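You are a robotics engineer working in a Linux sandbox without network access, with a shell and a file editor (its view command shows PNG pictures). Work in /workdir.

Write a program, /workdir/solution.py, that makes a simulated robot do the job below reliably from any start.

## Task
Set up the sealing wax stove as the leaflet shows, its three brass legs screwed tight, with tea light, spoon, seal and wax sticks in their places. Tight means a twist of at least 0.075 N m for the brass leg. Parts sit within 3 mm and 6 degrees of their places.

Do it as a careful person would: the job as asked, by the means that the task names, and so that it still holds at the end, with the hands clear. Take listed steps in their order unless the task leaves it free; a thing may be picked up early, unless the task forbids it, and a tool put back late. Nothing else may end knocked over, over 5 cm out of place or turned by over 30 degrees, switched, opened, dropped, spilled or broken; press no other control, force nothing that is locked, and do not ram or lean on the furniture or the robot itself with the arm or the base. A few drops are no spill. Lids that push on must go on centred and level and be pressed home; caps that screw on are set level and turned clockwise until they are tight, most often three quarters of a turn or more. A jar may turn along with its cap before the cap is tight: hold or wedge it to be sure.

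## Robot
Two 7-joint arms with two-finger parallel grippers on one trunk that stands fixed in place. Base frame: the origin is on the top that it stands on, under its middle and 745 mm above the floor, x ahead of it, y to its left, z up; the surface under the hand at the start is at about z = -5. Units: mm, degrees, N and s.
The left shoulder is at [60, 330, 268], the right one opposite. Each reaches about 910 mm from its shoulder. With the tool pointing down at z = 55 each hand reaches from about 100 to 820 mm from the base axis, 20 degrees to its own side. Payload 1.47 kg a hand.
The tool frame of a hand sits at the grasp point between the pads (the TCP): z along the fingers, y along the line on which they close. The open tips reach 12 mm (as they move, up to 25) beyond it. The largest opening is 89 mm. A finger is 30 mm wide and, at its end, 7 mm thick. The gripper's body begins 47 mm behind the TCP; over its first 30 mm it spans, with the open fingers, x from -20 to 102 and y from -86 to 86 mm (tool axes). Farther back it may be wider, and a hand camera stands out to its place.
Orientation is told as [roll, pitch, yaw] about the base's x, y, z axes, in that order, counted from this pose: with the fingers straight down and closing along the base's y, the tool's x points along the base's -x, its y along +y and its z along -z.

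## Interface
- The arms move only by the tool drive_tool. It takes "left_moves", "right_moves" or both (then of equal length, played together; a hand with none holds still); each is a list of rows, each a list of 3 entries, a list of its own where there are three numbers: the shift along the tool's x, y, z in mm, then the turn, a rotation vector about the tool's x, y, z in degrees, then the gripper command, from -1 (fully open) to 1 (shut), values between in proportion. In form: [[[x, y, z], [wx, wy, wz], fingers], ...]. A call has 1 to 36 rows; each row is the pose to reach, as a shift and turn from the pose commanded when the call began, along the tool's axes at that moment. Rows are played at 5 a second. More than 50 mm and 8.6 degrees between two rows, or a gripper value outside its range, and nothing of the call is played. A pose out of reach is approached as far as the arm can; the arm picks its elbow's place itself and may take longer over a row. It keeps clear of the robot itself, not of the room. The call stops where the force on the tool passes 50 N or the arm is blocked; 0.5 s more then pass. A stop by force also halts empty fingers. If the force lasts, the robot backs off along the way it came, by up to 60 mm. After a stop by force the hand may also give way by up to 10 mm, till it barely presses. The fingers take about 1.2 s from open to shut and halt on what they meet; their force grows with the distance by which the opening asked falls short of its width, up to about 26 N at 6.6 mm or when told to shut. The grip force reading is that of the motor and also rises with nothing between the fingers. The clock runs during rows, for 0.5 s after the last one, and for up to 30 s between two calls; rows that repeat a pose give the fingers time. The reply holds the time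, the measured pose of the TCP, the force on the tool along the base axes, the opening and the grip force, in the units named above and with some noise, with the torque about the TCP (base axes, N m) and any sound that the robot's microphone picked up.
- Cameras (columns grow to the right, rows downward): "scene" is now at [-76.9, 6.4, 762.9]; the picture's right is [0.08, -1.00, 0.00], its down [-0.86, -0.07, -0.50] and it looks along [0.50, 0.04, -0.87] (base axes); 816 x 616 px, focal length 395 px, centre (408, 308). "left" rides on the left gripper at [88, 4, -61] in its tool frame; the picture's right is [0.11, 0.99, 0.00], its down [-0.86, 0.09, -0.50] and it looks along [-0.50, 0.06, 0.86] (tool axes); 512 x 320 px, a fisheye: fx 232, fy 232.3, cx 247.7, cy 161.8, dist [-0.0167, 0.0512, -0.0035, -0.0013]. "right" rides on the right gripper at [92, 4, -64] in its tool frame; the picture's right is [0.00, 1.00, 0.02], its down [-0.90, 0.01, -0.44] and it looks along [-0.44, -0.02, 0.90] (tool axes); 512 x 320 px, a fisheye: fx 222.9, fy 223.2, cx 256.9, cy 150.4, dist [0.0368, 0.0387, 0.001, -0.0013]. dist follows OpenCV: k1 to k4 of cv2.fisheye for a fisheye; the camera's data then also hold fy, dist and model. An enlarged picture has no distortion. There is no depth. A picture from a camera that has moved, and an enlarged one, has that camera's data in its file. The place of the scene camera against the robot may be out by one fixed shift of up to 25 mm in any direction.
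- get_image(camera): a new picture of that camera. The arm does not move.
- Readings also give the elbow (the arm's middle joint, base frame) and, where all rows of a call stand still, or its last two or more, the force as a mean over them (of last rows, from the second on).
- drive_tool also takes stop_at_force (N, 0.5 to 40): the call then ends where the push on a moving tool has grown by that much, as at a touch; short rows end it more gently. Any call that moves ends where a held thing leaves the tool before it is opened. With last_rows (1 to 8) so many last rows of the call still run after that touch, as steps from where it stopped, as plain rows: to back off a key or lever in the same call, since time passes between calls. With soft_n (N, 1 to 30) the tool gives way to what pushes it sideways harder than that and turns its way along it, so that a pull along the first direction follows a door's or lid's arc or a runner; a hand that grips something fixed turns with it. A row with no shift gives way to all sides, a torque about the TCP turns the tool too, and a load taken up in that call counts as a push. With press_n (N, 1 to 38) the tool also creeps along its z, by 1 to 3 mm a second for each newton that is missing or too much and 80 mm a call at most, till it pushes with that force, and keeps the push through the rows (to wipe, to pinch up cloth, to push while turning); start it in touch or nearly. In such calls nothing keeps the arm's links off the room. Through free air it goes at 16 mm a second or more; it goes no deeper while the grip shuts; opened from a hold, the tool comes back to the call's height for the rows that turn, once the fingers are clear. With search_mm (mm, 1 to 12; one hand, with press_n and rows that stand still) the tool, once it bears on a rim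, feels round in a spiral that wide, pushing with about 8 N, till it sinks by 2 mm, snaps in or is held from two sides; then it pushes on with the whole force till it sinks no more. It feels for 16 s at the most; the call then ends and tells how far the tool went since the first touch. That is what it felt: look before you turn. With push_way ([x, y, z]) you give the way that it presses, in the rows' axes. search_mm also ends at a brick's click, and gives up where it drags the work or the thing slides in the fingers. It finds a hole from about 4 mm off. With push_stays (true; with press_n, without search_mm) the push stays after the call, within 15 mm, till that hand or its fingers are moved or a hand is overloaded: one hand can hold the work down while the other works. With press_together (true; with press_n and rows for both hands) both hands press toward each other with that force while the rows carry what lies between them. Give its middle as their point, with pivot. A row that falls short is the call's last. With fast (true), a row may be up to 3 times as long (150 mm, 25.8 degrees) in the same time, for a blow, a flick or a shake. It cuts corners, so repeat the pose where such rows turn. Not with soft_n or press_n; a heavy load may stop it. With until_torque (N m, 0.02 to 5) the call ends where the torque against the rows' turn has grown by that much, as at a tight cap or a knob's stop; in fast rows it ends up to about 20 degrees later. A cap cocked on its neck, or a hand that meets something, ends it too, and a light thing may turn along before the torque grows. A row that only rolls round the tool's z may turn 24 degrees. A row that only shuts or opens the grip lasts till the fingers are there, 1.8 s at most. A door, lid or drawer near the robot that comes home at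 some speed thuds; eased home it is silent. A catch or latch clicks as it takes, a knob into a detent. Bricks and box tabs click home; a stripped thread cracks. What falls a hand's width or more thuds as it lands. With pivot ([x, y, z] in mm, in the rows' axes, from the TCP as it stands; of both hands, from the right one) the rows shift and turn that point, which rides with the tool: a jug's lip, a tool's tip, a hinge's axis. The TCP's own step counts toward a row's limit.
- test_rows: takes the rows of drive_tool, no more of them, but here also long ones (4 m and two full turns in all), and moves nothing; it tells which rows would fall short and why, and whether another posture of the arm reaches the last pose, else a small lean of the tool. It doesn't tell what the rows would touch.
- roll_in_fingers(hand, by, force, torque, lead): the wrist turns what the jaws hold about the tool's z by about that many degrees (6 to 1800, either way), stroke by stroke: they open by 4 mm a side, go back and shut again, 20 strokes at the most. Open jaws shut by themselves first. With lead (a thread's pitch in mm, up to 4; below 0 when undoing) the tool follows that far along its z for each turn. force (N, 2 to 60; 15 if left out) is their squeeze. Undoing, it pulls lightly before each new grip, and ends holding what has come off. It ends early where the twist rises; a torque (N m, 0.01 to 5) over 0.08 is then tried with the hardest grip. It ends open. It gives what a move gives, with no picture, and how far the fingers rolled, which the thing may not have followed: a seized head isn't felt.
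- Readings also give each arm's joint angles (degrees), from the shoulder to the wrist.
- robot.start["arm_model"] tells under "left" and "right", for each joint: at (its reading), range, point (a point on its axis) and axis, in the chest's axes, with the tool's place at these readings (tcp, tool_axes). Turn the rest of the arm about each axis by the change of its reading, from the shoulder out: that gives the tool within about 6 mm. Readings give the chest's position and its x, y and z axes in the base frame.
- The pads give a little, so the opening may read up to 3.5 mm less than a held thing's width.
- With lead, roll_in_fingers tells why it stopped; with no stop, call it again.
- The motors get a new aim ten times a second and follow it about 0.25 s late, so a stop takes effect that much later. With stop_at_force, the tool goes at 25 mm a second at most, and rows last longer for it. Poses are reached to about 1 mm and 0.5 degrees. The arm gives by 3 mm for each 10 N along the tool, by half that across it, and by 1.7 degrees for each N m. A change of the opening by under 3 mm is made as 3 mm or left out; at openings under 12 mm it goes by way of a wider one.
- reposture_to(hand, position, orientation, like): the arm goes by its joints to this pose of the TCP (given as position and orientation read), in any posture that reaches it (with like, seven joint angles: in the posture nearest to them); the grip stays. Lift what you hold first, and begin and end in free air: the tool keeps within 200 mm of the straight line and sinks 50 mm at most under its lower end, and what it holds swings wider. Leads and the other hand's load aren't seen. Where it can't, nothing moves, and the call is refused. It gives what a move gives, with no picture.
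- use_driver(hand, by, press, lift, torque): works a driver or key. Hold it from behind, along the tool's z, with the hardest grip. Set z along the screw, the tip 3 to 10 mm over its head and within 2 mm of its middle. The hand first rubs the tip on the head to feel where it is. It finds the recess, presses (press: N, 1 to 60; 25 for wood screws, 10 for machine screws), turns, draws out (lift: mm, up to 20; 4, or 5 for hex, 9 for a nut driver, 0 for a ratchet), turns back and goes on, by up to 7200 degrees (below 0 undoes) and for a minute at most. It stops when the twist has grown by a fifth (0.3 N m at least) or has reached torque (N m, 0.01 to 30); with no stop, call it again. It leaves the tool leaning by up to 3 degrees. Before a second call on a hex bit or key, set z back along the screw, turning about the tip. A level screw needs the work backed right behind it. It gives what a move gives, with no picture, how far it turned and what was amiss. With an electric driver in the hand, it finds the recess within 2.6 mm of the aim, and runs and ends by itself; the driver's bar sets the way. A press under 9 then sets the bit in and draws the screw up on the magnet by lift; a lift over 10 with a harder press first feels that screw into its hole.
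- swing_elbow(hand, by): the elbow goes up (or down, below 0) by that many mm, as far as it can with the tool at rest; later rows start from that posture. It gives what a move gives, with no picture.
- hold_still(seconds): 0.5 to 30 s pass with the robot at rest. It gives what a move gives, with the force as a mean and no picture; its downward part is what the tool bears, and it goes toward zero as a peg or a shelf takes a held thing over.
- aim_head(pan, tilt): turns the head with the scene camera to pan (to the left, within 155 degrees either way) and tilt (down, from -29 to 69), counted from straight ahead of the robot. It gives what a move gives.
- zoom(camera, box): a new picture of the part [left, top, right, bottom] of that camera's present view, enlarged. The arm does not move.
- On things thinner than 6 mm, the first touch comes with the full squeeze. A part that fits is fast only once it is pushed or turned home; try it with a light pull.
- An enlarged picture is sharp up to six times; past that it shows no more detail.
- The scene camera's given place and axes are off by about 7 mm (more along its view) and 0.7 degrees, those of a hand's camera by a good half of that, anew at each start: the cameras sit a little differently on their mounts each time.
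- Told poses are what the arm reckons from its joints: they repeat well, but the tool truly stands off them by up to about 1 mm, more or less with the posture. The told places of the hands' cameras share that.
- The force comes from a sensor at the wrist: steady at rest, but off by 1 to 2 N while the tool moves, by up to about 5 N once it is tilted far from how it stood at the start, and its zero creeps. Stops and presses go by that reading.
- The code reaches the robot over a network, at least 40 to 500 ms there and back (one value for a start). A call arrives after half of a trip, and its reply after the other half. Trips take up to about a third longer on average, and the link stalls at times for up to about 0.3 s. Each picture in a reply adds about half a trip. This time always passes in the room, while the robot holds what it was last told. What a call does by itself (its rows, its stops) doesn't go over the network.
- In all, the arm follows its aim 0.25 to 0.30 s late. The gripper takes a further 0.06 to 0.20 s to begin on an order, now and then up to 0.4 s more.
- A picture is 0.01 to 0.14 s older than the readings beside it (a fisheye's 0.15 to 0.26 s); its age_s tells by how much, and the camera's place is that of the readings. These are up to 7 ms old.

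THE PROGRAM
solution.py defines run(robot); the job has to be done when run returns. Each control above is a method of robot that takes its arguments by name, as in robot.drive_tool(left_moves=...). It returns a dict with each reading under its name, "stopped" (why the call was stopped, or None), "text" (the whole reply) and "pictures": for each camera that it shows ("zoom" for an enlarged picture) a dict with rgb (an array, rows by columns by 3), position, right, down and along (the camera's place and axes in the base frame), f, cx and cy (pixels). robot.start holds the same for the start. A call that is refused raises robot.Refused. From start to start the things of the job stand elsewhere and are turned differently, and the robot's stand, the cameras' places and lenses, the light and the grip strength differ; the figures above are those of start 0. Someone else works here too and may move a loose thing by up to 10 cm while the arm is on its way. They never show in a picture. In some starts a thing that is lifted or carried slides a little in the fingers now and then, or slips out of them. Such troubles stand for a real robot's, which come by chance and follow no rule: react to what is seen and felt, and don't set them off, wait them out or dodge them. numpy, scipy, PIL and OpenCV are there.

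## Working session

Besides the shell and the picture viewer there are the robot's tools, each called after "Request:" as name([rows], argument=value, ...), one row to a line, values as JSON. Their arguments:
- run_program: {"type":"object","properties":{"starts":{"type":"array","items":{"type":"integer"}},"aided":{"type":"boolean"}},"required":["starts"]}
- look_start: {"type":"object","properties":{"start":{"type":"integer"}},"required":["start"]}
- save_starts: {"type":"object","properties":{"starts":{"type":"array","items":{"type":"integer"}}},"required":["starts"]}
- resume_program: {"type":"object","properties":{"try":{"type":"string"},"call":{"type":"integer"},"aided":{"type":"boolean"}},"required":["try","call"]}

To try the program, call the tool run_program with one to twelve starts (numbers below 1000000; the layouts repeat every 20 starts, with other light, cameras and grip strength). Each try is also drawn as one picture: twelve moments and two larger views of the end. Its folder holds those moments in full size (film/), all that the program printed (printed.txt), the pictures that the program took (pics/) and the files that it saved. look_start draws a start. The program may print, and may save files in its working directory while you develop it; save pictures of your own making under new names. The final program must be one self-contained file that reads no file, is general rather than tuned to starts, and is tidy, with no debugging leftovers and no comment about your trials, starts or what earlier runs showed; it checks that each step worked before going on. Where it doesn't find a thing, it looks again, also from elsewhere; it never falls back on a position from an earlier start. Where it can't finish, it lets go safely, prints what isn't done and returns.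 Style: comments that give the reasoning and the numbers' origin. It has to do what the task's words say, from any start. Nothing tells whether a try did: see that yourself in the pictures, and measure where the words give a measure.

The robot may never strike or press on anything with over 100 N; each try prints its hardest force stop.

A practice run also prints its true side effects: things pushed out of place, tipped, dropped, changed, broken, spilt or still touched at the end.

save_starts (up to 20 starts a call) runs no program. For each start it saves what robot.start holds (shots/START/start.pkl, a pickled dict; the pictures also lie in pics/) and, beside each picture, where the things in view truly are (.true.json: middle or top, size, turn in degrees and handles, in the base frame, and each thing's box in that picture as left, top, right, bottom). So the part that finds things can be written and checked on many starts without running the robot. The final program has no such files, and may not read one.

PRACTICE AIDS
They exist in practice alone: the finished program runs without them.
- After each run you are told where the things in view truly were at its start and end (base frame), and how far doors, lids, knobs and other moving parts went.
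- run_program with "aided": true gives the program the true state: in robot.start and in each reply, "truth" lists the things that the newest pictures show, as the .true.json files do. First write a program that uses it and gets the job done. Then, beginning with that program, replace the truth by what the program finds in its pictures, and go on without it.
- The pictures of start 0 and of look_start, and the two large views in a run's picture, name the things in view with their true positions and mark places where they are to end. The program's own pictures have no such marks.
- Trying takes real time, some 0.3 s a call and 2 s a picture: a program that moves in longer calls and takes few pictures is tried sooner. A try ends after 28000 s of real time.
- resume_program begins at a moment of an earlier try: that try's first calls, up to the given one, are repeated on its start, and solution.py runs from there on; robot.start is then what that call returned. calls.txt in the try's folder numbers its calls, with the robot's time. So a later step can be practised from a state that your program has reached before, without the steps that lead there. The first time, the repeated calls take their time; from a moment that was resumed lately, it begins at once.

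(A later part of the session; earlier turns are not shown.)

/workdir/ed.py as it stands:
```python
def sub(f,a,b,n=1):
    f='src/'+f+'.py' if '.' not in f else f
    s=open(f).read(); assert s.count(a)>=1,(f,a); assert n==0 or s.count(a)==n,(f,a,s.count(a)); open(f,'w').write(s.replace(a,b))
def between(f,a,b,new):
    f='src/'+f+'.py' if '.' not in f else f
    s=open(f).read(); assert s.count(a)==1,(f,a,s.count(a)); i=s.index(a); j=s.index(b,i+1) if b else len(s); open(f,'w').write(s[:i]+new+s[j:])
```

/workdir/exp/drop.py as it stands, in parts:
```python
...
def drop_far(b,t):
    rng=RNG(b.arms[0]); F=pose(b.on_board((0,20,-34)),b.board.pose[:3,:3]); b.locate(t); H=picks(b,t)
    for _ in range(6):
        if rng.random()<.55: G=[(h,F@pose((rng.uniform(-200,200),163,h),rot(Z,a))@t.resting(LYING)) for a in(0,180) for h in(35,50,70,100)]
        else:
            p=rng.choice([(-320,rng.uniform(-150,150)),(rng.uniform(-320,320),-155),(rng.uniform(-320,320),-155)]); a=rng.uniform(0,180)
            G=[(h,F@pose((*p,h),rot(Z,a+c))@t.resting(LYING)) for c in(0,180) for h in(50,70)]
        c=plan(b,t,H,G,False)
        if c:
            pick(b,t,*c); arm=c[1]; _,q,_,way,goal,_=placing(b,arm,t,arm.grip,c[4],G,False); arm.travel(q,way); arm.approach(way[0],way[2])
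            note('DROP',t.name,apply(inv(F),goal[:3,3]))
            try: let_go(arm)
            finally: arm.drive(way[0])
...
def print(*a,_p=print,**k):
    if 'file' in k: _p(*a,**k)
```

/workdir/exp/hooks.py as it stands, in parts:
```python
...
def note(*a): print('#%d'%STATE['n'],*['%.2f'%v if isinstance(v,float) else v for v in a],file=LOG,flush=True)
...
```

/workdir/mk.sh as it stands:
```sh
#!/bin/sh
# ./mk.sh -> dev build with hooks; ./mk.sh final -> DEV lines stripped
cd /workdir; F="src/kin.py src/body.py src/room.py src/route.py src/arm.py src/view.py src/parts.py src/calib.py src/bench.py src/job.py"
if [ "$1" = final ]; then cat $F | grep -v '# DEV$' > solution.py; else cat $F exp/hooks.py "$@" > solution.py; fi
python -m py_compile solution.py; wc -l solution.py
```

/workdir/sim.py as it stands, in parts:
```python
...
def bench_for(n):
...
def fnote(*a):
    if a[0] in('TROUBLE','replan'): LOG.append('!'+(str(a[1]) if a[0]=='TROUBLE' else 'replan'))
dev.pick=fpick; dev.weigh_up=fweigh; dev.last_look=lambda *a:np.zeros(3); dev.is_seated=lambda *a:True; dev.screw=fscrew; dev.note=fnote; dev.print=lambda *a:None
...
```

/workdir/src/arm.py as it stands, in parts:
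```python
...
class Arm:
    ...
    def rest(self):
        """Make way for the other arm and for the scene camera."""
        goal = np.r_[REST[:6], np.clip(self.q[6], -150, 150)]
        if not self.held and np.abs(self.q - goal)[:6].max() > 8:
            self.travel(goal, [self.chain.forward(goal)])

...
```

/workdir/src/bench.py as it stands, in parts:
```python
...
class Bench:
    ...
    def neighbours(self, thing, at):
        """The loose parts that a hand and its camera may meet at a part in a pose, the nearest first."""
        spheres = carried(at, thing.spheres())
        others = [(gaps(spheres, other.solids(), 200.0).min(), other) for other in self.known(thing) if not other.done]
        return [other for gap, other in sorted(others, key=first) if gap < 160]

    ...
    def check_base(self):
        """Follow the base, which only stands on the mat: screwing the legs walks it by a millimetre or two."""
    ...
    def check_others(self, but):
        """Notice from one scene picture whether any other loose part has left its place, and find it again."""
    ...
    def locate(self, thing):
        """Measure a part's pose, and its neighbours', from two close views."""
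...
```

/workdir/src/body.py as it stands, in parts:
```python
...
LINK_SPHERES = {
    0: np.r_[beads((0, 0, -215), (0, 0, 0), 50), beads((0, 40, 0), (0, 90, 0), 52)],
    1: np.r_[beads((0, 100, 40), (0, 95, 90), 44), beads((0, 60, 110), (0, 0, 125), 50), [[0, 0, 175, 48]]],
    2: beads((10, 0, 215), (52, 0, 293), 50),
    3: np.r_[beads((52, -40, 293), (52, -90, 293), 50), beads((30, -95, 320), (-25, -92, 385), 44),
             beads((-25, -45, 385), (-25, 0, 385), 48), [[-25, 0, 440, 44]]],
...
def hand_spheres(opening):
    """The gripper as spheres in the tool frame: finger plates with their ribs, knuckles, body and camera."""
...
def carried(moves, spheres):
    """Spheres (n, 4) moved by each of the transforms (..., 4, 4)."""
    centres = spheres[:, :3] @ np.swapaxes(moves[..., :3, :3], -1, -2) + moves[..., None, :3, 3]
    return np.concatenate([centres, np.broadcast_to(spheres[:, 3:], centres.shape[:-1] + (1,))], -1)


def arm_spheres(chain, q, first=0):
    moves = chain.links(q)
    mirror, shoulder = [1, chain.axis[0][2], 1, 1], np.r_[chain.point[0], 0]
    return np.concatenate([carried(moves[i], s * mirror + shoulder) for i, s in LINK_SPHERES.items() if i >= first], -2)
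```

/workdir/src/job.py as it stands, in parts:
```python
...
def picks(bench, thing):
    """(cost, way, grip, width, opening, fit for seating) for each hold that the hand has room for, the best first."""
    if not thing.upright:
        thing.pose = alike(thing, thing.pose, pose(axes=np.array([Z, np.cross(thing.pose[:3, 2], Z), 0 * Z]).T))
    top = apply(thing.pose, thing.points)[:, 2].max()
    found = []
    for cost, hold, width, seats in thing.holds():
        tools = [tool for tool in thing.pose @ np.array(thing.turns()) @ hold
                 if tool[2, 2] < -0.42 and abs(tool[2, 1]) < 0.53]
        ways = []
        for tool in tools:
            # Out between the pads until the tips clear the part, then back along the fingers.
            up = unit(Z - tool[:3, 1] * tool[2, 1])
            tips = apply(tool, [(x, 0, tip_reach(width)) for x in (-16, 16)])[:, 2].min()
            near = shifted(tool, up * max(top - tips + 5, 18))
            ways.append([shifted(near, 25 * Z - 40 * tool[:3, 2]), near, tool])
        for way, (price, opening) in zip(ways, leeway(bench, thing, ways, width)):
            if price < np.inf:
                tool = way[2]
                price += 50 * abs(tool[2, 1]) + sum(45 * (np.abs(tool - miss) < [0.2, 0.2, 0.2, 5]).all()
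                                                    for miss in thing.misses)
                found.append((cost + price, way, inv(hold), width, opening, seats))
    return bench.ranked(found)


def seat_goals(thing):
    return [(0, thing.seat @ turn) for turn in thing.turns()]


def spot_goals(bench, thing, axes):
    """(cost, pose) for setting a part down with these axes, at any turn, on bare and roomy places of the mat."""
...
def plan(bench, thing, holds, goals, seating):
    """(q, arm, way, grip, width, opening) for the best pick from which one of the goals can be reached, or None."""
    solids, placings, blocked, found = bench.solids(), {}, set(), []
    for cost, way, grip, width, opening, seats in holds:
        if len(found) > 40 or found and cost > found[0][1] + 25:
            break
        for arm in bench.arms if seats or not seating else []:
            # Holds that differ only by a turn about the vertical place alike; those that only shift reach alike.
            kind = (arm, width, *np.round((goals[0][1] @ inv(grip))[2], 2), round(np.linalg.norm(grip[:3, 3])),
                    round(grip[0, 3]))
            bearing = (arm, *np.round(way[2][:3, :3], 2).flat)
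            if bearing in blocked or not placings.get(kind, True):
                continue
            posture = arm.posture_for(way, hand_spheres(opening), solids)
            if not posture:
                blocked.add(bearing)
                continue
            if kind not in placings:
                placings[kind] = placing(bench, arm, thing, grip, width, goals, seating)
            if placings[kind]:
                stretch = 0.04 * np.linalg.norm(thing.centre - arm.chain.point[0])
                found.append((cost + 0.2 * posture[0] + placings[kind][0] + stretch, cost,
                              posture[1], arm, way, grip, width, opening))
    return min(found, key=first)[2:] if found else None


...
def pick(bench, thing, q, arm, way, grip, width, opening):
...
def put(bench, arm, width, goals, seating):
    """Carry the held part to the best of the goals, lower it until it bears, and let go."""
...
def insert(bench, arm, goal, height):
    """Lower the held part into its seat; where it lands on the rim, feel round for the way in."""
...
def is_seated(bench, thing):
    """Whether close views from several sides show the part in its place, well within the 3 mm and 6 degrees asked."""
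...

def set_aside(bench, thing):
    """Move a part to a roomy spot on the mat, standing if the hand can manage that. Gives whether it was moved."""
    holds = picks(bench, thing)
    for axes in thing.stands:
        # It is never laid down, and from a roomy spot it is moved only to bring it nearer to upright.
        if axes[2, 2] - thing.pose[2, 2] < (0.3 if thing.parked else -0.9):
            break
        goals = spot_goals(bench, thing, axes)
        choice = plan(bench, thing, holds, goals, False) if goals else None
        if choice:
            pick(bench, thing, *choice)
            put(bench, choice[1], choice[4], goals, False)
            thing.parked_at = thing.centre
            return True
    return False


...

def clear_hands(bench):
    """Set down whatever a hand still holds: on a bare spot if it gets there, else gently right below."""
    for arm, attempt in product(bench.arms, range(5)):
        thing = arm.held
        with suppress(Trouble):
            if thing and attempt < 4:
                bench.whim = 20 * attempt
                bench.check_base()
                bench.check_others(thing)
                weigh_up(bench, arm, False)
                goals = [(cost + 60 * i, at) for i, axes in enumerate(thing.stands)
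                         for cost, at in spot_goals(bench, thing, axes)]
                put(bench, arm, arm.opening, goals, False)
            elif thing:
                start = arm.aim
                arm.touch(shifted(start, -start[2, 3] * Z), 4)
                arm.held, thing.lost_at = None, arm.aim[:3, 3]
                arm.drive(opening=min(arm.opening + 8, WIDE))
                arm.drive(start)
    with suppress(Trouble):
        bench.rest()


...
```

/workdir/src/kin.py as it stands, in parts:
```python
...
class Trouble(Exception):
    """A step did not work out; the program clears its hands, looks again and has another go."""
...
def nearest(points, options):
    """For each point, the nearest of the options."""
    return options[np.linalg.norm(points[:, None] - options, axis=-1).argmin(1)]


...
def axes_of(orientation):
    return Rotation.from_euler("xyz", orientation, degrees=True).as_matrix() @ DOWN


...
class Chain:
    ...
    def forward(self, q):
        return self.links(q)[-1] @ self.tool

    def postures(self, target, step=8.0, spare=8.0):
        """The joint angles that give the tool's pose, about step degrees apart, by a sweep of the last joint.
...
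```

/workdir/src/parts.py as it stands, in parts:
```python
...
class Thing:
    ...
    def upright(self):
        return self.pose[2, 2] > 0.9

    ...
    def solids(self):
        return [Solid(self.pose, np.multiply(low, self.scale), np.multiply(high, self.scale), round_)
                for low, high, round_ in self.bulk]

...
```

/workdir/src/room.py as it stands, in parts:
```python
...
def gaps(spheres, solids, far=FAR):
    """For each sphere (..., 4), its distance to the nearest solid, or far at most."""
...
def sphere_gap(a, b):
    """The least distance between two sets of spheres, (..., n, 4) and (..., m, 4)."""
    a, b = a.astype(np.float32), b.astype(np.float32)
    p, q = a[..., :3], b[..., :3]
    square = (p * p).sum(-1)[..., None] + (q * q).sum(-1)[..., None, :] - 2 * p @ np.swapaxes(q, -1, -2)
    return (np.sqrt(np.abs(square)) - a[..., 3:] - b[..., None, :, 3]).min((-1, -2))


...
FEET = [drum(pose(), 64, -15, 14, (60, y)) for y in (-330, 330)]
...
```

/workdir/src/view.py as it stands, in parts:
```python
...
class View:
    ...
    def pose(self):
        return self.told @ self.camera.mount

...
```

```bash
cd /workdir && grep -n "pick brass\|TROUBLE\|out of reach" runs/027_start319/log.txt | cut -c1-330 | head -30; cat exp/_t.py | head -50; cat runs/025_start234/printed.txt | cut -c1-250 | head -20
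```

```text
69:#79 pick brass leg right [188.31  98.62  31.78] [ 0.   -0.88 51.06] open 29.85 q [  70.93    4.58    2.55  132.02   -0.79   42.58 -157.  ]
93:#104 TROUBLE the brass leg slipped
156:#182 pick brass leg left [208.3  193.02  32.67] [-0.   60.23  3.78] open 29.85 q [   5.36   16.21   11.67  132.98   15.87   88.96 -167.  ]
194:#221 TROUBLE no hand can bring the brass leg to its seat
205:#235 pick brass leg left [297.94 121.32  48.59] [ 0.01 -0.35 59.83] open 29.85 q [ 42.42 -24.1   -0.89 153.95  -0.91  50.23 -78.  ]
256:#289 pick brass leg left [204.69 315.45  23.37] [ 27.77  56.26 126.99] open 21.85 q [ -56.35   -3.46   -3.28  162.56   30.59   78.1  -150.5 ]
263:    297 drive l 720.7 [206.9, 315.9, 32.8] [27.8, 56.1, 127.2] F [0.9, -0.8, -0.1] [0.09, 0.04, -0.14] w 21.5 0.2 q7 -159.5  ["left hand out of reach, approached as far as the arm can: row 5 (row 5: the arm would meet the robot's body; s"] 
266:    300 drive l 724.2 [206.9, 316.0, 38.7] [27.8, 56.1, 126.7] F [0.9, -0.9, -0.3] [0.08, 0.03, -0.13] w 21.5 0.0 q7 -158.1  ["left hand out of reach, approached as far as the arm can: row 3 (row 3: the arm would meet the robot's body; s"] 
269:    303 drive l 728.0 [206.7, 316.0, 30.9] [27.9, 56.8, 127.3] F [0.7, -1.1, -0.2] [0.09, 0.02, -0.11] w 21.5 0.0 q7 -160.9  ["left hand out of reach, approached as far as the arm can: row 6 (row 6: the arm would meet the robot's body; s"] 
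273:#306 TROUBLE the fingers met something beside the brass leg
286:#322 TROUBLE no hand can bring the brass leg to its seat
296:#335 pick brass leg left [202.05 324.41  22.48] [ 30.19  59.06 130.64] open 21.85 q [ -44.39    1.54  -18.96  160.06   30.12   79.66 -153.5 ]
303:    343 drive l 812.7 [204.9, 325.1, 36.2] [30.0, 59.1, 130.5] F [0.8, -1.2, 0.2] [0.15, 0.04, -0.12] w 21.5 0.0 q7 -164.0  ["left hand out of reach, approached as far as the arm can: row 4 (row 4: the arm would meet the robot's body; s"] 
306:    346 drive l 816.0 [203.8, 325.2, 38.0] [30.0, 59.1, 130.6] F [1.1, -1.3, 0.0] [0.13, 0.04, -0.16] w 21.5 0.1 q7 -163.6  ["left hand out of reach, approached as far as the arm can: row 3 (row 3: the arm would meet the robot's body; s"] 
309:    349 drive l 819.8 [205.0, 324.9, 29.5] [30.7, 58.8, 131.0] F [0.9, -1.2, 0.2] [0.15, 0.04, -0.13] w 21.5 0.1 q7 -165.0  ["left hand out of reach, approached as far as the arm can: row 6 (row 6: the arm would meet the robot's body; s"] 
313:#352 TROUBLE the fingers met something beside the brass leg
328:#370 TROUBLE no hand can bring the brass leg to its seat
340:#385 pick brass leg left [200.44 330.79  22.95] [ 28.2   56.79 128.  ] open 21.85 q [ -51.14   -0.97  -11.73  160.22   28.51   78.97 -151.5 ]
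347:    393 drive l 913.7 [202.0, 331.5, 30.7] [28.4, 56.7, 128.2] F [1.0, -1.2, 0.4] [0.18, 0.05, -0.15] w 21.5 0.0 q7 -161.3  ["left hand out of reach, approached as far as the arm can: row 6 (row 6: the arm would meet the robot's body; s"] 
350:    396 drive l 917.6 [202.1, 330.9, 37.5] [28.4, 56.7, 128.1] F [1.3, -1.3, 0.3] [0.18, 0.08, -0.18] w 21.5 0.0 q7 -159.6  ["left hand out of reach, approached as far as the arm can: row 4 (row 4: the arm would meet the robot's body; s"] 
353:    399 drive l 921.8 [202.4, 330.6, 26.6] [27.8, 57.0, 127.6] F [1.2, -1.2, 0.3] [0.16, 0.07, -0.16] w 21.5 0.0 q7 -162.8  ["left hand out of reach, approached as far as the arm can: row 8 (row 8: the arm would meet the robot's body; s"] 
357:#402 TROUBLE the fingers met something beside the brass leg
370:#418 TROUBLE no hand can bring the brass leg to its seat
378:#429 pick brass leg left [196.65 321.89  21.58] [  0.    60.24 103.84] open 29.85 q [ 30.36  61.92 -90.24 160.78  55.67 119.31 155.  ]
382:    433 drive l 987.1 [175.3, 322.3, 83.7] [-60.0, 61.3, 3.8] F [1.2, -1.4, 0.3] [0.12, 0.01, -0.28] w 29.6 0.0 q7 149.2  ["left hand out of reach, approached as far as the arm can: row 21 (row 21: the arm would meet the robot's body;"] 
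386:    436 drive l 1000.2 [188.2, 354.5, 85.4] [-1.4, 60.7, 101.5] F [1.2, -1.6, 0.0] [0.16, 0.05, -0.14] w 29.6 0.1 q7 174.8  ["left hand out of reach, approached as far as the arm can: row 1 (row 1: the arm would meet the robot's body; s"] 
388:#437 TROUBLE the left hand's way down is blocked
400:#452 TROUBLE no hand can bring the brass leg to its seat
412:#467 pick brass leg left [198.51 315.03  21.61] [ -0.    60.64 103.81] open 29.85 q [ 31.92  61.93 -90.27 161.65  56.43 119.76 155.5 ]
417:    472 drive l 1079.0 [184.3, 324.3, 95.0] [-55.4, 63.8, 27.0] F [1.4, -1.3, -0.1] [0.07, 0.02, -0.24] w 29.6 0.0 q7 155.0  ["left hand out of reach, approached as far as the arm can: row 9 (row 9: the arm would meet the robot's body; s"] 

def seat_all(b,things):
    a=b.arms[1]; b.whim=60; b.rest()
    q=np.array([72.69,19.88,2.16,129.83,115.,41.32,-150.]); top=a.chain.forward(q); a.drive(opening=20); a.travel(q,[top])
    def ok(T,w):
        c=inv(a.aim)@T; r=b.robot.test_rows(right_moves=[[c[:3,3].tolist(),rotvec(c[:3,:3]).tolist(),float(np.interp(w,OPENINGS,COMMANDS))]]); return r['text']
    note(ok(top,20)); note(ok(shifted(top,[0,90,-50]),20))
    for ang in (-90,-60,-45):
      for z in (1,30,80):
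        for pitch,w in ((60,20),(45,20),(60,68)):
            if w!=20 and z!=1: continue
            u=rot(Z,ang)@X; R=axes_of([0,pitch,ang]); lo,hi=40,130
            def T(r):
                s=carried(pose(axes=R),hand_spheres(w)); return pose(np.r_[60,330,0]+u*(r-(s[:,:3]@u-s[:,3]).min())+Z*(z-(s[:,2]-s[:,3]).min()),R)
            for _ in range(6):
                m=(lo+hi)/2; t=ok(T(m),w)
                if 'body' in t or 'short' in t: lo=m
                else: hi=m
            note('ang',ang,'z',z,'pitch',pitch,'w',w,'r',hi)
    raise Trouble('end')
Giving up: end.
Not in place: brass leg, tea light, stove ring, spoon, seal, red wax stick, blue wax stick.
```

```bash
cd /workdir && grep -h "out of reach" runs/0{19,20,26,27}_*/log.txt | sed 's/.*\[\(["'"'"'].*\)/\1/' | sed 's/[0-9.-]\+/N/g' | cut -c1-150 | sort | uniq -c | sort -rn | head; grep -c "out of reach" runs/0{19,20,26,27}_*/log.txt | grep -v ":0"
```

```text
     15 "left hand out of reach, approached as far as the arm can: row N (row N: the arm would meet the robot's body; s"] 
     11 "right hand out of reach, approached as far as the arm can: row N (row N: the arm would meet the robot's body; "] 
      4 "left hand out of reach, approached as far as the arm can: row N (row N: the arm would meet the robot's body;"] 
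runs/019_start128/log.txt:6
runs/019_start132/log.txt:7
runs/027_start319/log.txt:17
```

```bash
cd /workdir && ls runs/027_start319 runs/027_start319/film | head -40; sed -n 236,258p runs/027_start319/log.txt | cut -c1-220; grep -n "found" runs/027_start319/log.txt | head -20 | cut -c1-160; grep -n "out of reach" runs/019_start1{28,32}/log.txt | cut -c1-200 | head -14; ls shots | tr '\n' ' ' | cut -c1-600
```

```text
runs/027_start319:
calls.txt
film
film.png
keep.pkl
log.txt
pics
printed.txt
shots.pkl
solution.py

runs/027_start319/film:
00_0s.png
01_21s.png
02_54s.png
03_121s.png
04_213s.png
05_267s.png
06_378s.png
07_470s.png
08_708s.png
09_888s.png
10_1162s.png
11_1285s.png
    266 drive l 603.1 [302.7, -12.1, 71.2] [0.1, 0.1, 57.6] F [0.0, -0.5, 0.0] [0.09, -0.01, -0.02] w 23.5 0.2 q7 -65.6   
    267 roll_ l 671.5 [301.3, -12.1, 68.4] [0.2, -0.4, 133.2] F [0.4, -0.4, -0.4] [0.07, 0.04, -0.02] w 21.5 0.0 q7 11.0  ['fingers rolled: 861.0', 'strokes: 8', 'stopped: the twist at the wrist rose to the torque asked 
    268 drive l 672.5 [301.3, -12.1, 68.4] [0.2, -0.4, 133.2] F [0.4, -0.3, -0.2] [0.05, 0.05, -0.02] w 21.5 0.1 q7 11.0   
    270 drive l 676.7 [301.3, -12.1, 68.3] [0.2, -0.4, 133.2] F [0.2, -0.5, -0.3] [0.07, 0.01, -0.02] w 13.9 24.2 q7 11.0   
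    271 drive l 677.7 [301.3, -12.2, 68.3] [0.1, -0.4, 126.4] F [0.4, -0.5, 0.1] [0.09, 0.02, 0.1] w 13.6 25.3 q7 4.6   
    272 drive l 678.8 [301.3, -12.2, 68.3] [0.1, -0.3, 119.1] F [0.3, -0.4, 0.0] [0.09, 0.01, 0.09] w 13.6 24.9 q7 -2.7   
    273 drive l 679.9 [301.3, -12.2, 68.3] [0.1, -0.3, 112.5] F [0.0, -0.9, 0.0] [0.1, 0.05, 0.13] w 13.6 25.0 q7 -9.0   
    274 drive l 680.9 [301.6, -12.6, 68.3] [0.5, -0.2, 105.2] F [0.8, -1.5, -0.2] [0.09, -0.1, 0.07] w 13.9 24.6 q7 -16.8   
    275 drive l 681.9 [301.4, -12.5, 68.3] [0.3, -0.2, 98.5] F [0.2, -0.6, -0.1] [0.09, -0.04, 0.11] w 13.6 25.3 q7 -22.9   
    276 drive l 682.9 [301.4, -12.4, 68.3] [0.2, 0.2, 91.2] F [0.0, -1.3, -0.3] [0.1, 0.04, 0.11] w 13.9 24.9 q7 -30.5   
    277 drive l 684.2 [301.2, -12.9, 68.4] [0.3, 0.2, 84.1] F [-0.1, -3.0, -0.4] [0.07, -0.05, 0.09] w 13.6 25.1 q7 -37.4   
    278 drive l 685.6 [301.5, -11.9, 68.3] [0.8, 0.2, 84.1] F [-0.1, -0.4, -0.3] [0.07, -0.02, -0.02] w 21.5 0.0 q7 -38.1   
#278 twist [0.12 0.11 0.15 0.09 0.13 0.13 0.11] 0.12
    279 drive l 687.0 [301.3, -11.9, 68.3] [0.3, 0.2, 84.1] F [0.1, -0.5, -0.3] [0.09, 0.0, -0.02] w 29.6 0.1 q7 -37.6   
    280 drive l 689.2 [301.2, -11.9, 102.9] [0.2, 0.2, 84.1] F [0.3, -0.5, -0.4] [0.09, 0.03, -0.02] w 29.6 0.0 q7 -40.6   
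    281 drive l 690.8 [301.5, -12.2, 159.1] [0.4, 0.1, 84.1] F [0.3, -0.4, -0.4] [0.09, 0.03, -0.02] w 29.6 0.1 q7 -43.8   
#282 base [-0.24  0.19 -0.  ] 0.73
    284 repos l 693.0 [245.2, 275.8, 104.0] [0.4, -17.9, 150.3] F [0.5, -0.5, -0.1] [0.07, 0.06, -0.02] w 29.6 0.0 q7 -7.5 dq 1  
    287 repos l 695.8 [281.1, 349.1, 143.4] [0.2, -17.9, -149.7] F [0.2, -0.7, -0.5] [0.11, 0.03, -0.04] w 29.6 0.0 q7 16.2 dq 0  
#289 [33] locate brass leg 0.69 [202.4 299.2   1. ] tilt 89.4 err [0.4 1.2 0. ] tt 90
#289 pick brass leg left [204.69 315.45  23.37] [ 27.77  56.26 126.99] open 21.85 q [ -56.35   -3.46   -3.28  162.56   30.59   78.1  -150.5 ]
    290 drive l 705.5 [280.9, 348.7, 143.2] [0.1, -17.9, -150.0] F [0.4, -0.8, -0.4] [0.13, 0.06, -0.05] w 21.5 0.0 q7 16.2   
    291 repos l 707.9 [226.1, 361.9, 99.7] [40.1, -3.3, 157.8] F [0.8, -0.9, -0.2] [0.12, 0.08, -0.13] w 21.5 0.0 q7 -66.9 dq 2  
24:#46 [0] found tea light 0.82 [384.8  56.3  11.3] tilt 0.3 err [-1.2  0.3 -0.7] tt 0
25:#46 [1] found seal 0.84 [173.6 -13.5  40.1] tilt 0.2 err [-0.4  0.5 -0.9] tt 0
26:#46 [2] found red wax stick 0.79 [ 206.7 -302.    40.7] tilt 0.0 err [-0.3  1.  -1.3] tt 0
27:#46 [3] found brass leg 0.86 [191.2 190.2  10.7] tilt 90.0 err [-0.8  0.2 -1.3] tt 90
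28:#46 [4] found brass leg 0.86 [192.9 102.7  10.7] tilt 90.0 err [-0.1 -0.3 -1.3] tt 90
29:#46 [5] found stove ring 0.61 [295.7 224.7   8.5] tilt 0.4 err [-1.3 -0.3 -1.5] tt 0
30:#46 [6] found blue wax stick 0.75 [ 208.3 -261.2   40.7] tilt 0.0 err [-0.7  0.8 -1.3] tt 0
31:#46 [7] found brass leg 0.77 [201.4 298.1  -0.3] tilt 90.0 err [-0.6  0.1 -1.3] tt 90
32:#46 [8] found spoon 0.68 [ 357.8 -147.3   16.2] tilt 2.0 err [-0.2  0.7 -0.8] tt 1
56:#72 [9] found tea light 0.82 [384.8  56.3  12.4] tilt 0.3 err [-1.2  0.3  0.4] tt 0
57:#72 [10] found seal 0.84 [173.7 -13.4  41.2] tilt 0.2 err [-0.3  0.6  0.2] tt 0
58:#72 [11] found red wax stick 0.78 [ 206.6 -301.7   41.8] tilt 0.0 err [-0.4  1.3 -0.2] tt 0
59:#72 [12] found brass leg 0.86 [192.2 103.4  11.8] tilt 90.0 err [-0.8  0.4 -0.2] tt 90
60:#72 [13] found stove ring 0.60 [295.8 224.5   9.6] tilt 0.4 err [-1.2 -0.5 -0.4] tt 0
61:#72 [14] found brass leg 0.85 [191.2 191.2  11.8] tilt 90.0 err [-0.8  0.2 -0.2] tt 90
62:#72 [15] found blue wax stick 0.75 [ 208.2 -261.1   41.8] tilt 0.0 err [-0.8  0.9 -0.2] tt 0
63:#72 [16] found brass leg 0.77 [201.6 298.    0.8] tilt 90.0 err [-0.4 -0.  -0.2] tt 90
64:#72 [17] found spoon 0.68 [ 357.8 -147.2   17.3] tilt 2.0 err [-0.2  0.8  0.3] tt 1
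97:#114 [20] found brass leg 0.56 [36.3 63.3  0.8] tilt 90.0 err [ 0.3  8.3 -0.2] tt 90
runs/019_start128/log.txt:1002:    1469 drive r 3432.3 [81.0, -27.0, 55.0] [0.1, 44.6, -0.2] F [-0.9, -0.2, -0.3] [0.02, -0.07, -0.04] w 38.0 0.0 q7 -154.6  ["right hand out of reach, approached as fa
runs/019_start128/log.txt:1017:    1486 drive r 3478.5 [81.8, -27.0, 54.6] [-0.3, 45.1, -0.5] F [-0.2, -0.2, -0.7] [0.03, 0.06, -0.05] w 38.0 0.1 q7 -154.2  ["right hand out of reach, approached as fa
runs/019_start128/log.txt:1039:    1510 drive l 3533.8 [81.2, -26.7, 54.5] [-0.1, 45.1, 0.1] F [0.3, -0.1, 0.6] [0.02, 0.02, 0.0] w 38.4 0.0 q7 -147.8  ["left hand out of reach, approached as far as t
runs/019_start128/log.txt:1060:    1533 drive l 3587.2 [80.5, -27.5, 55.7] [0.1, 44.5, 0.0] F [0.4, -0.1, 0.4] [0.01, 0.03, 0.0] w 38.4 0.1 q7 -147.5  ["left hand out of reach, approached as far as th
runs/019_start128/log.txt:1074:    1549 drive r 3623.5 [80.8, -28.0, 54.2] [-0.3, 44.6, -0.4] F [-0.2, 0.0, -0.5] [0.0, 0.03, -0.02] w 38.0 0.2 q7 -153.8  ["right hand out of reach, approached as far 
runs/019_start128/log.txt:1091:    1568 drive r 3663.6 [80.9, -26.0, 54.8] [0.0, 45.0, 0.0] F [-0.5, 0.1, -0.4] [0.0, -0.01, -0.02] w 38.0 0.1 q7 -152.5  ["right hand out of reach, approached as far a
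runs/019_start132/log.txt:300:    324 drive r 768.5 [71.7, 48.5, 47.9] [-17.0, -28.3, -98.7] F [0.3, 0.6, 0.2] [-0.04, 0.01, 0.02] w 22.4 0.1 q7 0.2  ["right hand out of reach, approached as far as th
runs/019_start132/log.txt:324:    350 drive r 831.1 [72.3, 47.7, 48.7] [-16.9, -27.1, -99.5] F [0.4, 0.3, -0.3] [-0.04, 0.03, -0.01] w 22.4 0.0 q7 -0.8  ["right hand out of reach, approached as far as
runs/019_start132/log.txt:348:    377 drive r 891.2 [72.1, 47.6, 45.8] [-17.4, -29.0, -98.3] F [0.6, 0.2, 0.0] [-0.01, 0.06, -0.03] w 22.4 0.0 q7 -0.9  ["right hand out of reach, approached as far as 
runs/019_start132/log.txt:352:    381 drive r 896.0 [73.3, 46.8, 44.7] [-17.4, -29.0, -98.3] F [0.4, 0.3, 0.1] [-0.02, 0.03, 0.0] w 22.4 0.0 q7 -1.1  ["right hand out of reach, approached as far as th
runs/019_start132/log.txt:355:    384 drive r 899.4 [73.3, 46.9, 44.8] [-17.4, -29.0, -98.3] F [0.4, 0.5, 0.1] [-0.04, 0.02, 0.01] w 22.4 0.0 q7 -1.1  ["right hand out of reach, approached as far as t
runs/019_start132/log.txt:378:    409 drive r 962.0 [72.2, 47.7, 51.0] [-16.9, -26.9, -99.2] F [0.4, 0.8, 0.4] [-0.06, 0.02, 0.03] w 22.4 0.1 q7 -0.8  ["right hand out of reach, approached as far as t
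runs/019_start132/log.txt:426:    463 drive r 1088.0 [72.3, 46.7, 48.9] [-16.9, -26.2, -99.8] F [0.1, 0.7, 0.0] [-0.08, 0.01, 0.02] w 22.4 0.1 q7 -2.1  ["right hand out of reach, approached as far as 
0 1 10 11 12 124 13 14 140 141 142 143 144 145 146 147 148 149 15 150 151 152 153 154 155 156 157 158 16 160 161 162 163 164 165 166 167 168 169 17 170 171 172 173 174 175 176 177 178 179 18 180 181 182 183 184 185 186 187 188 189 19 190 191 192 193 194 195 196 197 198 199 2 200 201 202 203 204 205 206 207 208 209 210 211 212 213 214 215 216 217 218 219 224 234 237 3 4 5 6 7 8 9 
```

View /workdir/shots/19/pics/000_scene.png

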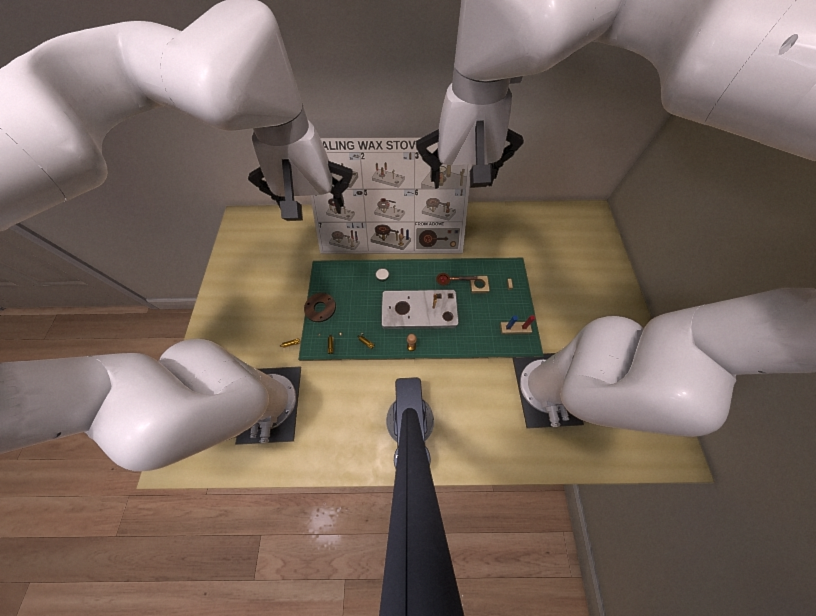

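```bash
cd /workdir && cat ed.py && cp -r src old/src027 && cat > /tmp/e.py <<'EOF'
import sys; sys.path.insert(0,'/workdir')
from ed import *
sub('job','''                price += 50 * abs(tool[2, 1]) + sum(45 * (np.abs(tool - miss) < [0.2, 0.2, 0.2, 5]).all()
                                                    for miss in thing.misses)
''','''                price += 50 * abs(tool[2, 1]) + sum(45 * np.exp(-(((tool - miss) / [0.5, 0.5, 0.5, 35]) ** 2).sum())
                                                    for miss in thing.misses)
''')
sub('job','''    """(q, arm, way, grip, width, opening) for the best pick from which one of the goals can be reached, or None."""''',
'''    """(cost, q, arm, way, grip, width, opening) for the best pick from which a goal can be reached, or None."""''')
sub('job','''        if len(found) > 40 or found and cost > found[0][1] + 25:
            break''','''        if len(found) > 40 or cost > limit:
            break''')
sub('job','''solids, placings, blocked, found = bench.solids(), {}, set(), []''','''solids, placings, blocked, found, limit = bench.solids(), {}, set(), [], np.inf''')
sub('job','''                found.append((cost + 0.2 * posture[0] + placings[kind][0] + stretch, cost,
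                              posture[1], arm, way, grip, width, opening))
    return min(found, key=first)[2:] if found else None
''','''                found.append((cost + 0.2 * posture[0] + placings[kind][0] + stretch, posture[1], arm, way, grip,
                              width, opening))
                limit = min(limit, cost + 25)
    return min(found, key=first, default=None)
''')
between('job','def set_aside(bench, thing):','def clear_hands(bench):','''REGRIP = 45  # what one more pick and place is worth, in the costs of awkward holds and postures


def move(bench, thing, due):
    """Move a part into its seat, if that is due, or else to a roomy spot on the mat, as upright as the hand manages.

    Two easy moves are better than a cramped one. Gives whether a hand had room for any.
    """
    # It is never laid down, and from a roomy spot it is moved only to bring it nearer to upright.
    stands = [axes for axes in thing.stands if axes[2, 2] - thing.pose[2, 2] > (0.3 if thing.parked else -0.9)]
    holds, choices = picks(bench, thing), []
    for detours, axes in enumerate([None] * int(due and thing.upright) + stands):
        if all(cost > REGRIP * (detours + 1) for cost, *_ in choices):
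            goals = seat_goals(thing) if axes is None else spot_goals(bench, thing, axes)
            choice = plan(bench, thing, holds, goals, axes is None) if goals else None
            note("choice", detours, choice and choice[0])  # DEV
            if choice:
                choices.append((choice[0] + REGRIP * detours, goals, axes is None, *choice[1:]))
    if choices:
        _, goals, seating, q, arm, way, grip, width, opening = min(choices, key=first)
        pick(bench, thing, q, arm, way, grip, width, opening)
        put(bench, arm, width, goals, seating)
        thing.parked_at = None if seating else thing.centre
        thing.done = seating and (thing.done or is_seated(bench, thing))
    return bool(choices)


def advance(bench, thing):
    """One pick and place that brings a part nearer to its seat, or that takes a neighbour out of its way."""
    bench.check_base()
    bench.check_others(thing)
    bench.locate(thing)
    if move(bench, thing, True):
        return
    for other in bench.neighbours(thing, thing.seat if thing.parked and thing.upright else thing.pose):
        if not other.parked:
            bench.locate(other)
            if move(bench, other, False):
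                return
    thing.parked_at = None
    raise Trouble(f"no hand can bring the {thing.name} to its seat")


''')
EOF
python /tmp/e.py && grep -n "def clear_hands" -B3 -A2 src/job.py | head; sed -i "s/    if a\[0\] in('TROUBLE','replan')/    if a[0]=='choice' and os.environ.get('C'): LOG.append('c%d:%s'%(a[1],a[2] and int(a[2])))\n    if a[0] in('TROUBLE','replan')/" sim.py; sed -i 's/pick(b,t,\*c); arm=c\[1\]; _,q,_,way,goal,_=placing(b,arm,t,arm.grip,c\[4\]/pick(b,t,*c[1:]); arm=c[2]; _,q,_,way,goal,_=placing(b,arm,t,arm.grip,c[5]/' exp/drop.py; ./mk.sh && time C=1 timeout 560 python sim.py layouts "range(20)" | cut -c1-330
```

```text
def sub(f,a,b,n=1):
    f='src/'+f+'.py' if '.' not in f else f
    s=open(f).read(); assert s.count(a)>=1,(f,a); assert n==0 or s.count(a)==n,(f,a,s.count(a)); open(f,'w').write(s.replace(a,b))
def between(f,a,b,new):
    f='src/'+f+'.py' if '.' not in f else f
    s=open(f).read(); assert s.count(a)==1,(f,a,s.count(a)); i=s.index(a); j=s.index(b,i+1) if b else len(s); open(f,'w').write(s[:i]+new+s[j:])
405-    raise Trouble(f"no hand can bring the {thing.name} to its seat")
406-
407-
408:def clear_hands(bench):
409-    """Set down whatever a hand still holds: on a bare spot if it gets there, else gently right below."""
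410-    for arm, attempt in product(bench.arms, range(5)):
2229 solution.py
0 54s n275 room28  c0:59 legL28>45@83 c0:34 c0:86 legL49>45@114 c0:31 c0:71 legL26>62@120 c0:38 c0:63 c0:59 c0:87 spoR2>0@119 c0:40 c0:32 c0:39
1 38s n222 room11 ['brass leg'] c0:57 legL62>45@77 c0:35 c0:82 legL28>62@86 c0:36 c0:50 c0:60 c0:94 c1:94 c0:35 c0:37 redR25>25@111 c0:49 bluR24>25@111
2 57s n285 room21  c0:58 legL59>29@80 c0:32 c0:84 legR26>62@123 c0:37 c0:80 legR45>45@209 c0:32 c0:64 c0:48 c0:93 c1:91 spoR1>0@149 c0:45 c0:37 redR25>25@121 c0:49 bluR24>24@121
3 35s n227 room8 ['brass leg'] c0:59 legL59>29@75 c0:38 c0:84 legR28>62@117 c0:38 c0:55 c0:67 c0:87 c0:35 c0:40 redR25>25@115 c0:48 bluR24>24@115
4 72s n308 room20  c0:59 legL62>29@80 c0:33 c0:110 c1:53 legL0>0@127lie c0:67 legR44>45@87 c0:32 c0:103 c1:60 legL47>45@142 c0:34 c0:65 c0:61 rinL8>0@120 c0:90 c1:88 c0:32 c0:43 redR25>25@120 c0:47 bluR24>24@120
5 59s n268 room24 ['brass leg'] c0:60 legL59>29@78 c0:33 c0:106 c1:51 legL0>0@125lie c0:74 legL59>29@78 c0:36 c0:58 c0:50 rinL8>0@118 c0:124 c1:69 spoL8>7@95 c0:55 spoL15>7@118 c0:39 c0:37 redR25>25@118 c0:46
6 52s n282 room10 ['brass leg'] c0:None c1:73 legR1>0@95lie c0:71 legL59>29@75 c0:33 c0:61 legR45>45@110 c0:33 c0:51 c0:49 c0:85 spoR2>0@113 c0:41 c0:50 c0:48 bluR24>24@113
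7 59s n332 room33  c0:59 legL45>45@88 c0:37 c0:58 legL61>29@69 c0:36 c0:132 c1:60 legR0>0@100lie c0:77 legL27>62@95 c0:37 c0:63 c0:60 c0:None c1:100 c2:121 spoR8>7@125 c0:64 spoL7>0@121 c0:37 c0:38 c0:48 bluR25>24@121
8 49s n296 room7 ['brass leg'] !replan c0:84 legL27>62@89 c0:42 c0:90 c1:59 legR44 !replan !replan !replan !replan !replan !the right arm does not keep to its way c0:119 c1:74 legR27>62@153 c0:37 c0:48 c0:63 rinL8>0@114 c0:69 spoR8>0@114 c0:None c1:147 seaL45>45@190lie c0:73 seaL65>25@149 c0:39 c0:40 redR25>25@114 c0:55 bluR24>2
9 54s n269 room15 ['seal'] c0:59 legL59>29@80 c0:35 c0:76 legR28>62@123 c0:35 c0:None c1:91 legL0>0@89lie c0:77 legL27>62@123 c0:32 c0:66 c0:51 c0:75 c0:38 redR24>24@121 c0:48 bluR24>25@121
10 59s n276 room15 ['spoon'] c0:None c1:81 legL27>28@95lie c0:65 legL44>45@117 c0:35 c0:73 legL61>29@81 c0:42 c0:57 legL44>45@119 c0:38 c0:70 c0:69 c0:40 c0:35 redR25>25@123 c0:46
11 50s n278 room22  c0:79 legR47>45@286 c0:30 c0:78 legR47>45@89 c0:33 c0:84 legL28>62@83 c0:39 c0:68 c0:50 c0:103 c1:103 spoR7>0@121 c0:30 c0:38 c0:44
12 46s n330 room8  c0:None c1:96 legL27>28@91lie c0:111 legL59>29@75 c0:39 c0:None c1:None c0:37 seaL25>25@106 c0:127 c1:214 legR60>29@63 c0:40 c0:87 legR27>62@118 c0:53 c0:63 c0:62 c0:55 spoL16>8@116 c0:37 c0:34 redR24>25@116 c0:50 bluR25>25@116
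13 62s n292 room10  c0:130 c1:81 legR1>0@82lie c0:70 legL44>45@83 c0:34 c0:97 c1:67 legR27>62@116 c0:37 c0:104 c1:69 legR47>45@144 c0:46 c0:63 c0:79 rinL14>0@115 c0:48 spoR7>8@115 c0:43 seaR25>24@115 c0:38 redR25>24@115 c0:48 bluR24>24@115
14 57s n310 room14  c0:None c1:69 legR0>0@101lie c0:131 legL31>62@94 c0:45 c0:62 legL60>29@81 c0:38 c0:64 legL59>29@80 c0:47 c0:69 c0:53 c0:53 spoR8>0@121 c0:36 c0:42 redR24>24@121 c0:49 bluR25>24@121
15 113s n387 room18  c0:60 legL59>29@72 c0:32 c0:77 legL45>45@69 c0:42 c0:None c1:75 legL0>0@93lie c0:None c0:40 bluR24>25@95 c0:None c0:43 redL0>0@93 c0:None !no hand can bring the brass leg to its seat c0:198 c1:80 legL0>0@92lie c0:206 legL14>76@240 !no clear way for the left arm c0:49 c0:62 c0:58 c0:57 spoL16>7@113 c0:40 c0:3
16 54s n260 room17 ['brass leg'] c0:59 legL44>45@89 c0:32 c0:None c1:67 legL3>14@109lie c0:74 legR59>29@112 c0:34 c0:54 c0:50 c0:72 spoR17>24@122 c0:47 seaR24>24@125 c0:39 redR26>24@122 c0:50 bluR24>25@122
17 37s n273 room25  c0:69 legL26>62@96 c0:32 c0:68 legL29>62@149 c0:35 c0:80 legR28>62@149 c0:38 c0:81 c0:54 c0:116 c1:77 spoR33>24@147 c0:34 c0:37 redR24>25@120 c0:50 bluR24>24@120
18 53s n285 room13  c0:58 legL59>29@80 c0:33 c0:113 c1:76 legR28>62@123 c0:38 c0:112 c1:71 legR29>62@121 c0:41 c0:68 c0:65 c0:100 c1:78 spoR16>7@149 c0:34 c0:33 redR24>25@121 c0:50 bluR24>24@121
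19 34s n288 room8  c0:115 c1:86 legL62>29@62 c0:34 c0:77 legR26>62@117 c0:37 c0:61 legL44>45@83 c0:44 c0:75 c0:56 c0:58 spoR7>8@115 c0:35 c0:40 redR25>25@115 c0:55
real	9m11.357s
user	18m0.349s
sys	0m0.309s
```

```bash
cd /workdir && sed -n 296,299p runs/027_start319/calls.txt | cut -c1-400; cat > y8.py <<'EOF'
from sim import *
r,b=bench_for(19); b.rest(); a=b.arms[0]
def rooms(q,w):
    q=np.array(q)[None]; sh=hand_spheres(w); L=np.concatenate([arm_spheres(a.chain,q),carried(a.chain.forward(q),sh)],1)[0]; ends=np.cumsum([len(s) for s in LINK_SPHERES.values()])
    base=L[:ends[0]]; out=[]
    for i,j in zip(ends[1:],list(ends[2:])+[len(L)]): out.append((sphere_gap(L[i:j],base).round(),sphere_gap(L[i:j],L[ends[0]:ends[1]]).round(),gaps(L[i:j],FEET,200.).min().round()))
    return [tuple(map(float,o)) for o in out]
for p,o,q in (([206.9, 315.9, 32.8],[27.8, 56.1, 127.2],[-56.35,-3.46,-3.28,162.56,30.59,78.1,-159.5]),([204.9, 325.1, 36.2],[30.0, 59.1, 130.5],[-44.39,1.54,-18.96,160.06,30.12,79.66,-164]),([202.0, 331.5, 30.7],[28.4, 56.7, 128.2],[-51.14,-0.97,-11.73,160.22,28.51,78.97,-161.3]),([188.2, 354.5, 85.4],[-1.4, 60.7, 101.5],[30.36,61.92,-90.24,160.78,55.67,119.31,174.8])):
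    P=a.chain.postures(pose(p,axes_of(o)),1.0,0.0); P=P[np.abs(P[:,6]-q[6])<2] ; 
    if len(P): qq=nearest(np.array(q)[None],P)[0]; print(qq.round(),rooms(qq,21.5))
print(a.chain.low,a.chain.high)
EOF
python y8.py
```

```text
296 719.1 s drive_tool
297 720.7 s drive_tool
298 721.9 s drive_tool
299 723.0 s drive_tool
[ -50.    7.   -2.  166.   41.   65. -158.] [(115.0, -57.0, 200.0), (140.0, 37.0, 200.0), (81.0, 83.0, 189.0), (111.0, 155.0, 153.0), (36.0, 125.0, 49.0)]
[ -33.   11.  -22.  163.   41.   71. -162.] [(115.0, -57.0, 200.0), (148.0, 37.0, 200.0), (93.0, 91.0, 193.0), (125.0, 170.0, 154.0), (36.0, 144.0, 49.0)]
[ -47.   10.   -9.  164.   38.   67. -160.] [(115.0, -57.0, 200.0), (147.0, 37.0, 200.0), (95.0, 90.0, 193.0), (123.0, 168.0, 158.0), (36.0, 133.0, 46.0)]
[  36.   27. -100.  164.   45.   94.  173.] [(115.0, -57.0, 200.0), (147.0, 37.0, 200.0), (88.0, 89.0, 200.0), (128.0, 168.0, 194.0), (29.0, 128.0, 70.0)]
[-175. -116. -175.   -3. -175.  -95. -175.] [175. 118. 175. 181. 175. 178. 175.]
```

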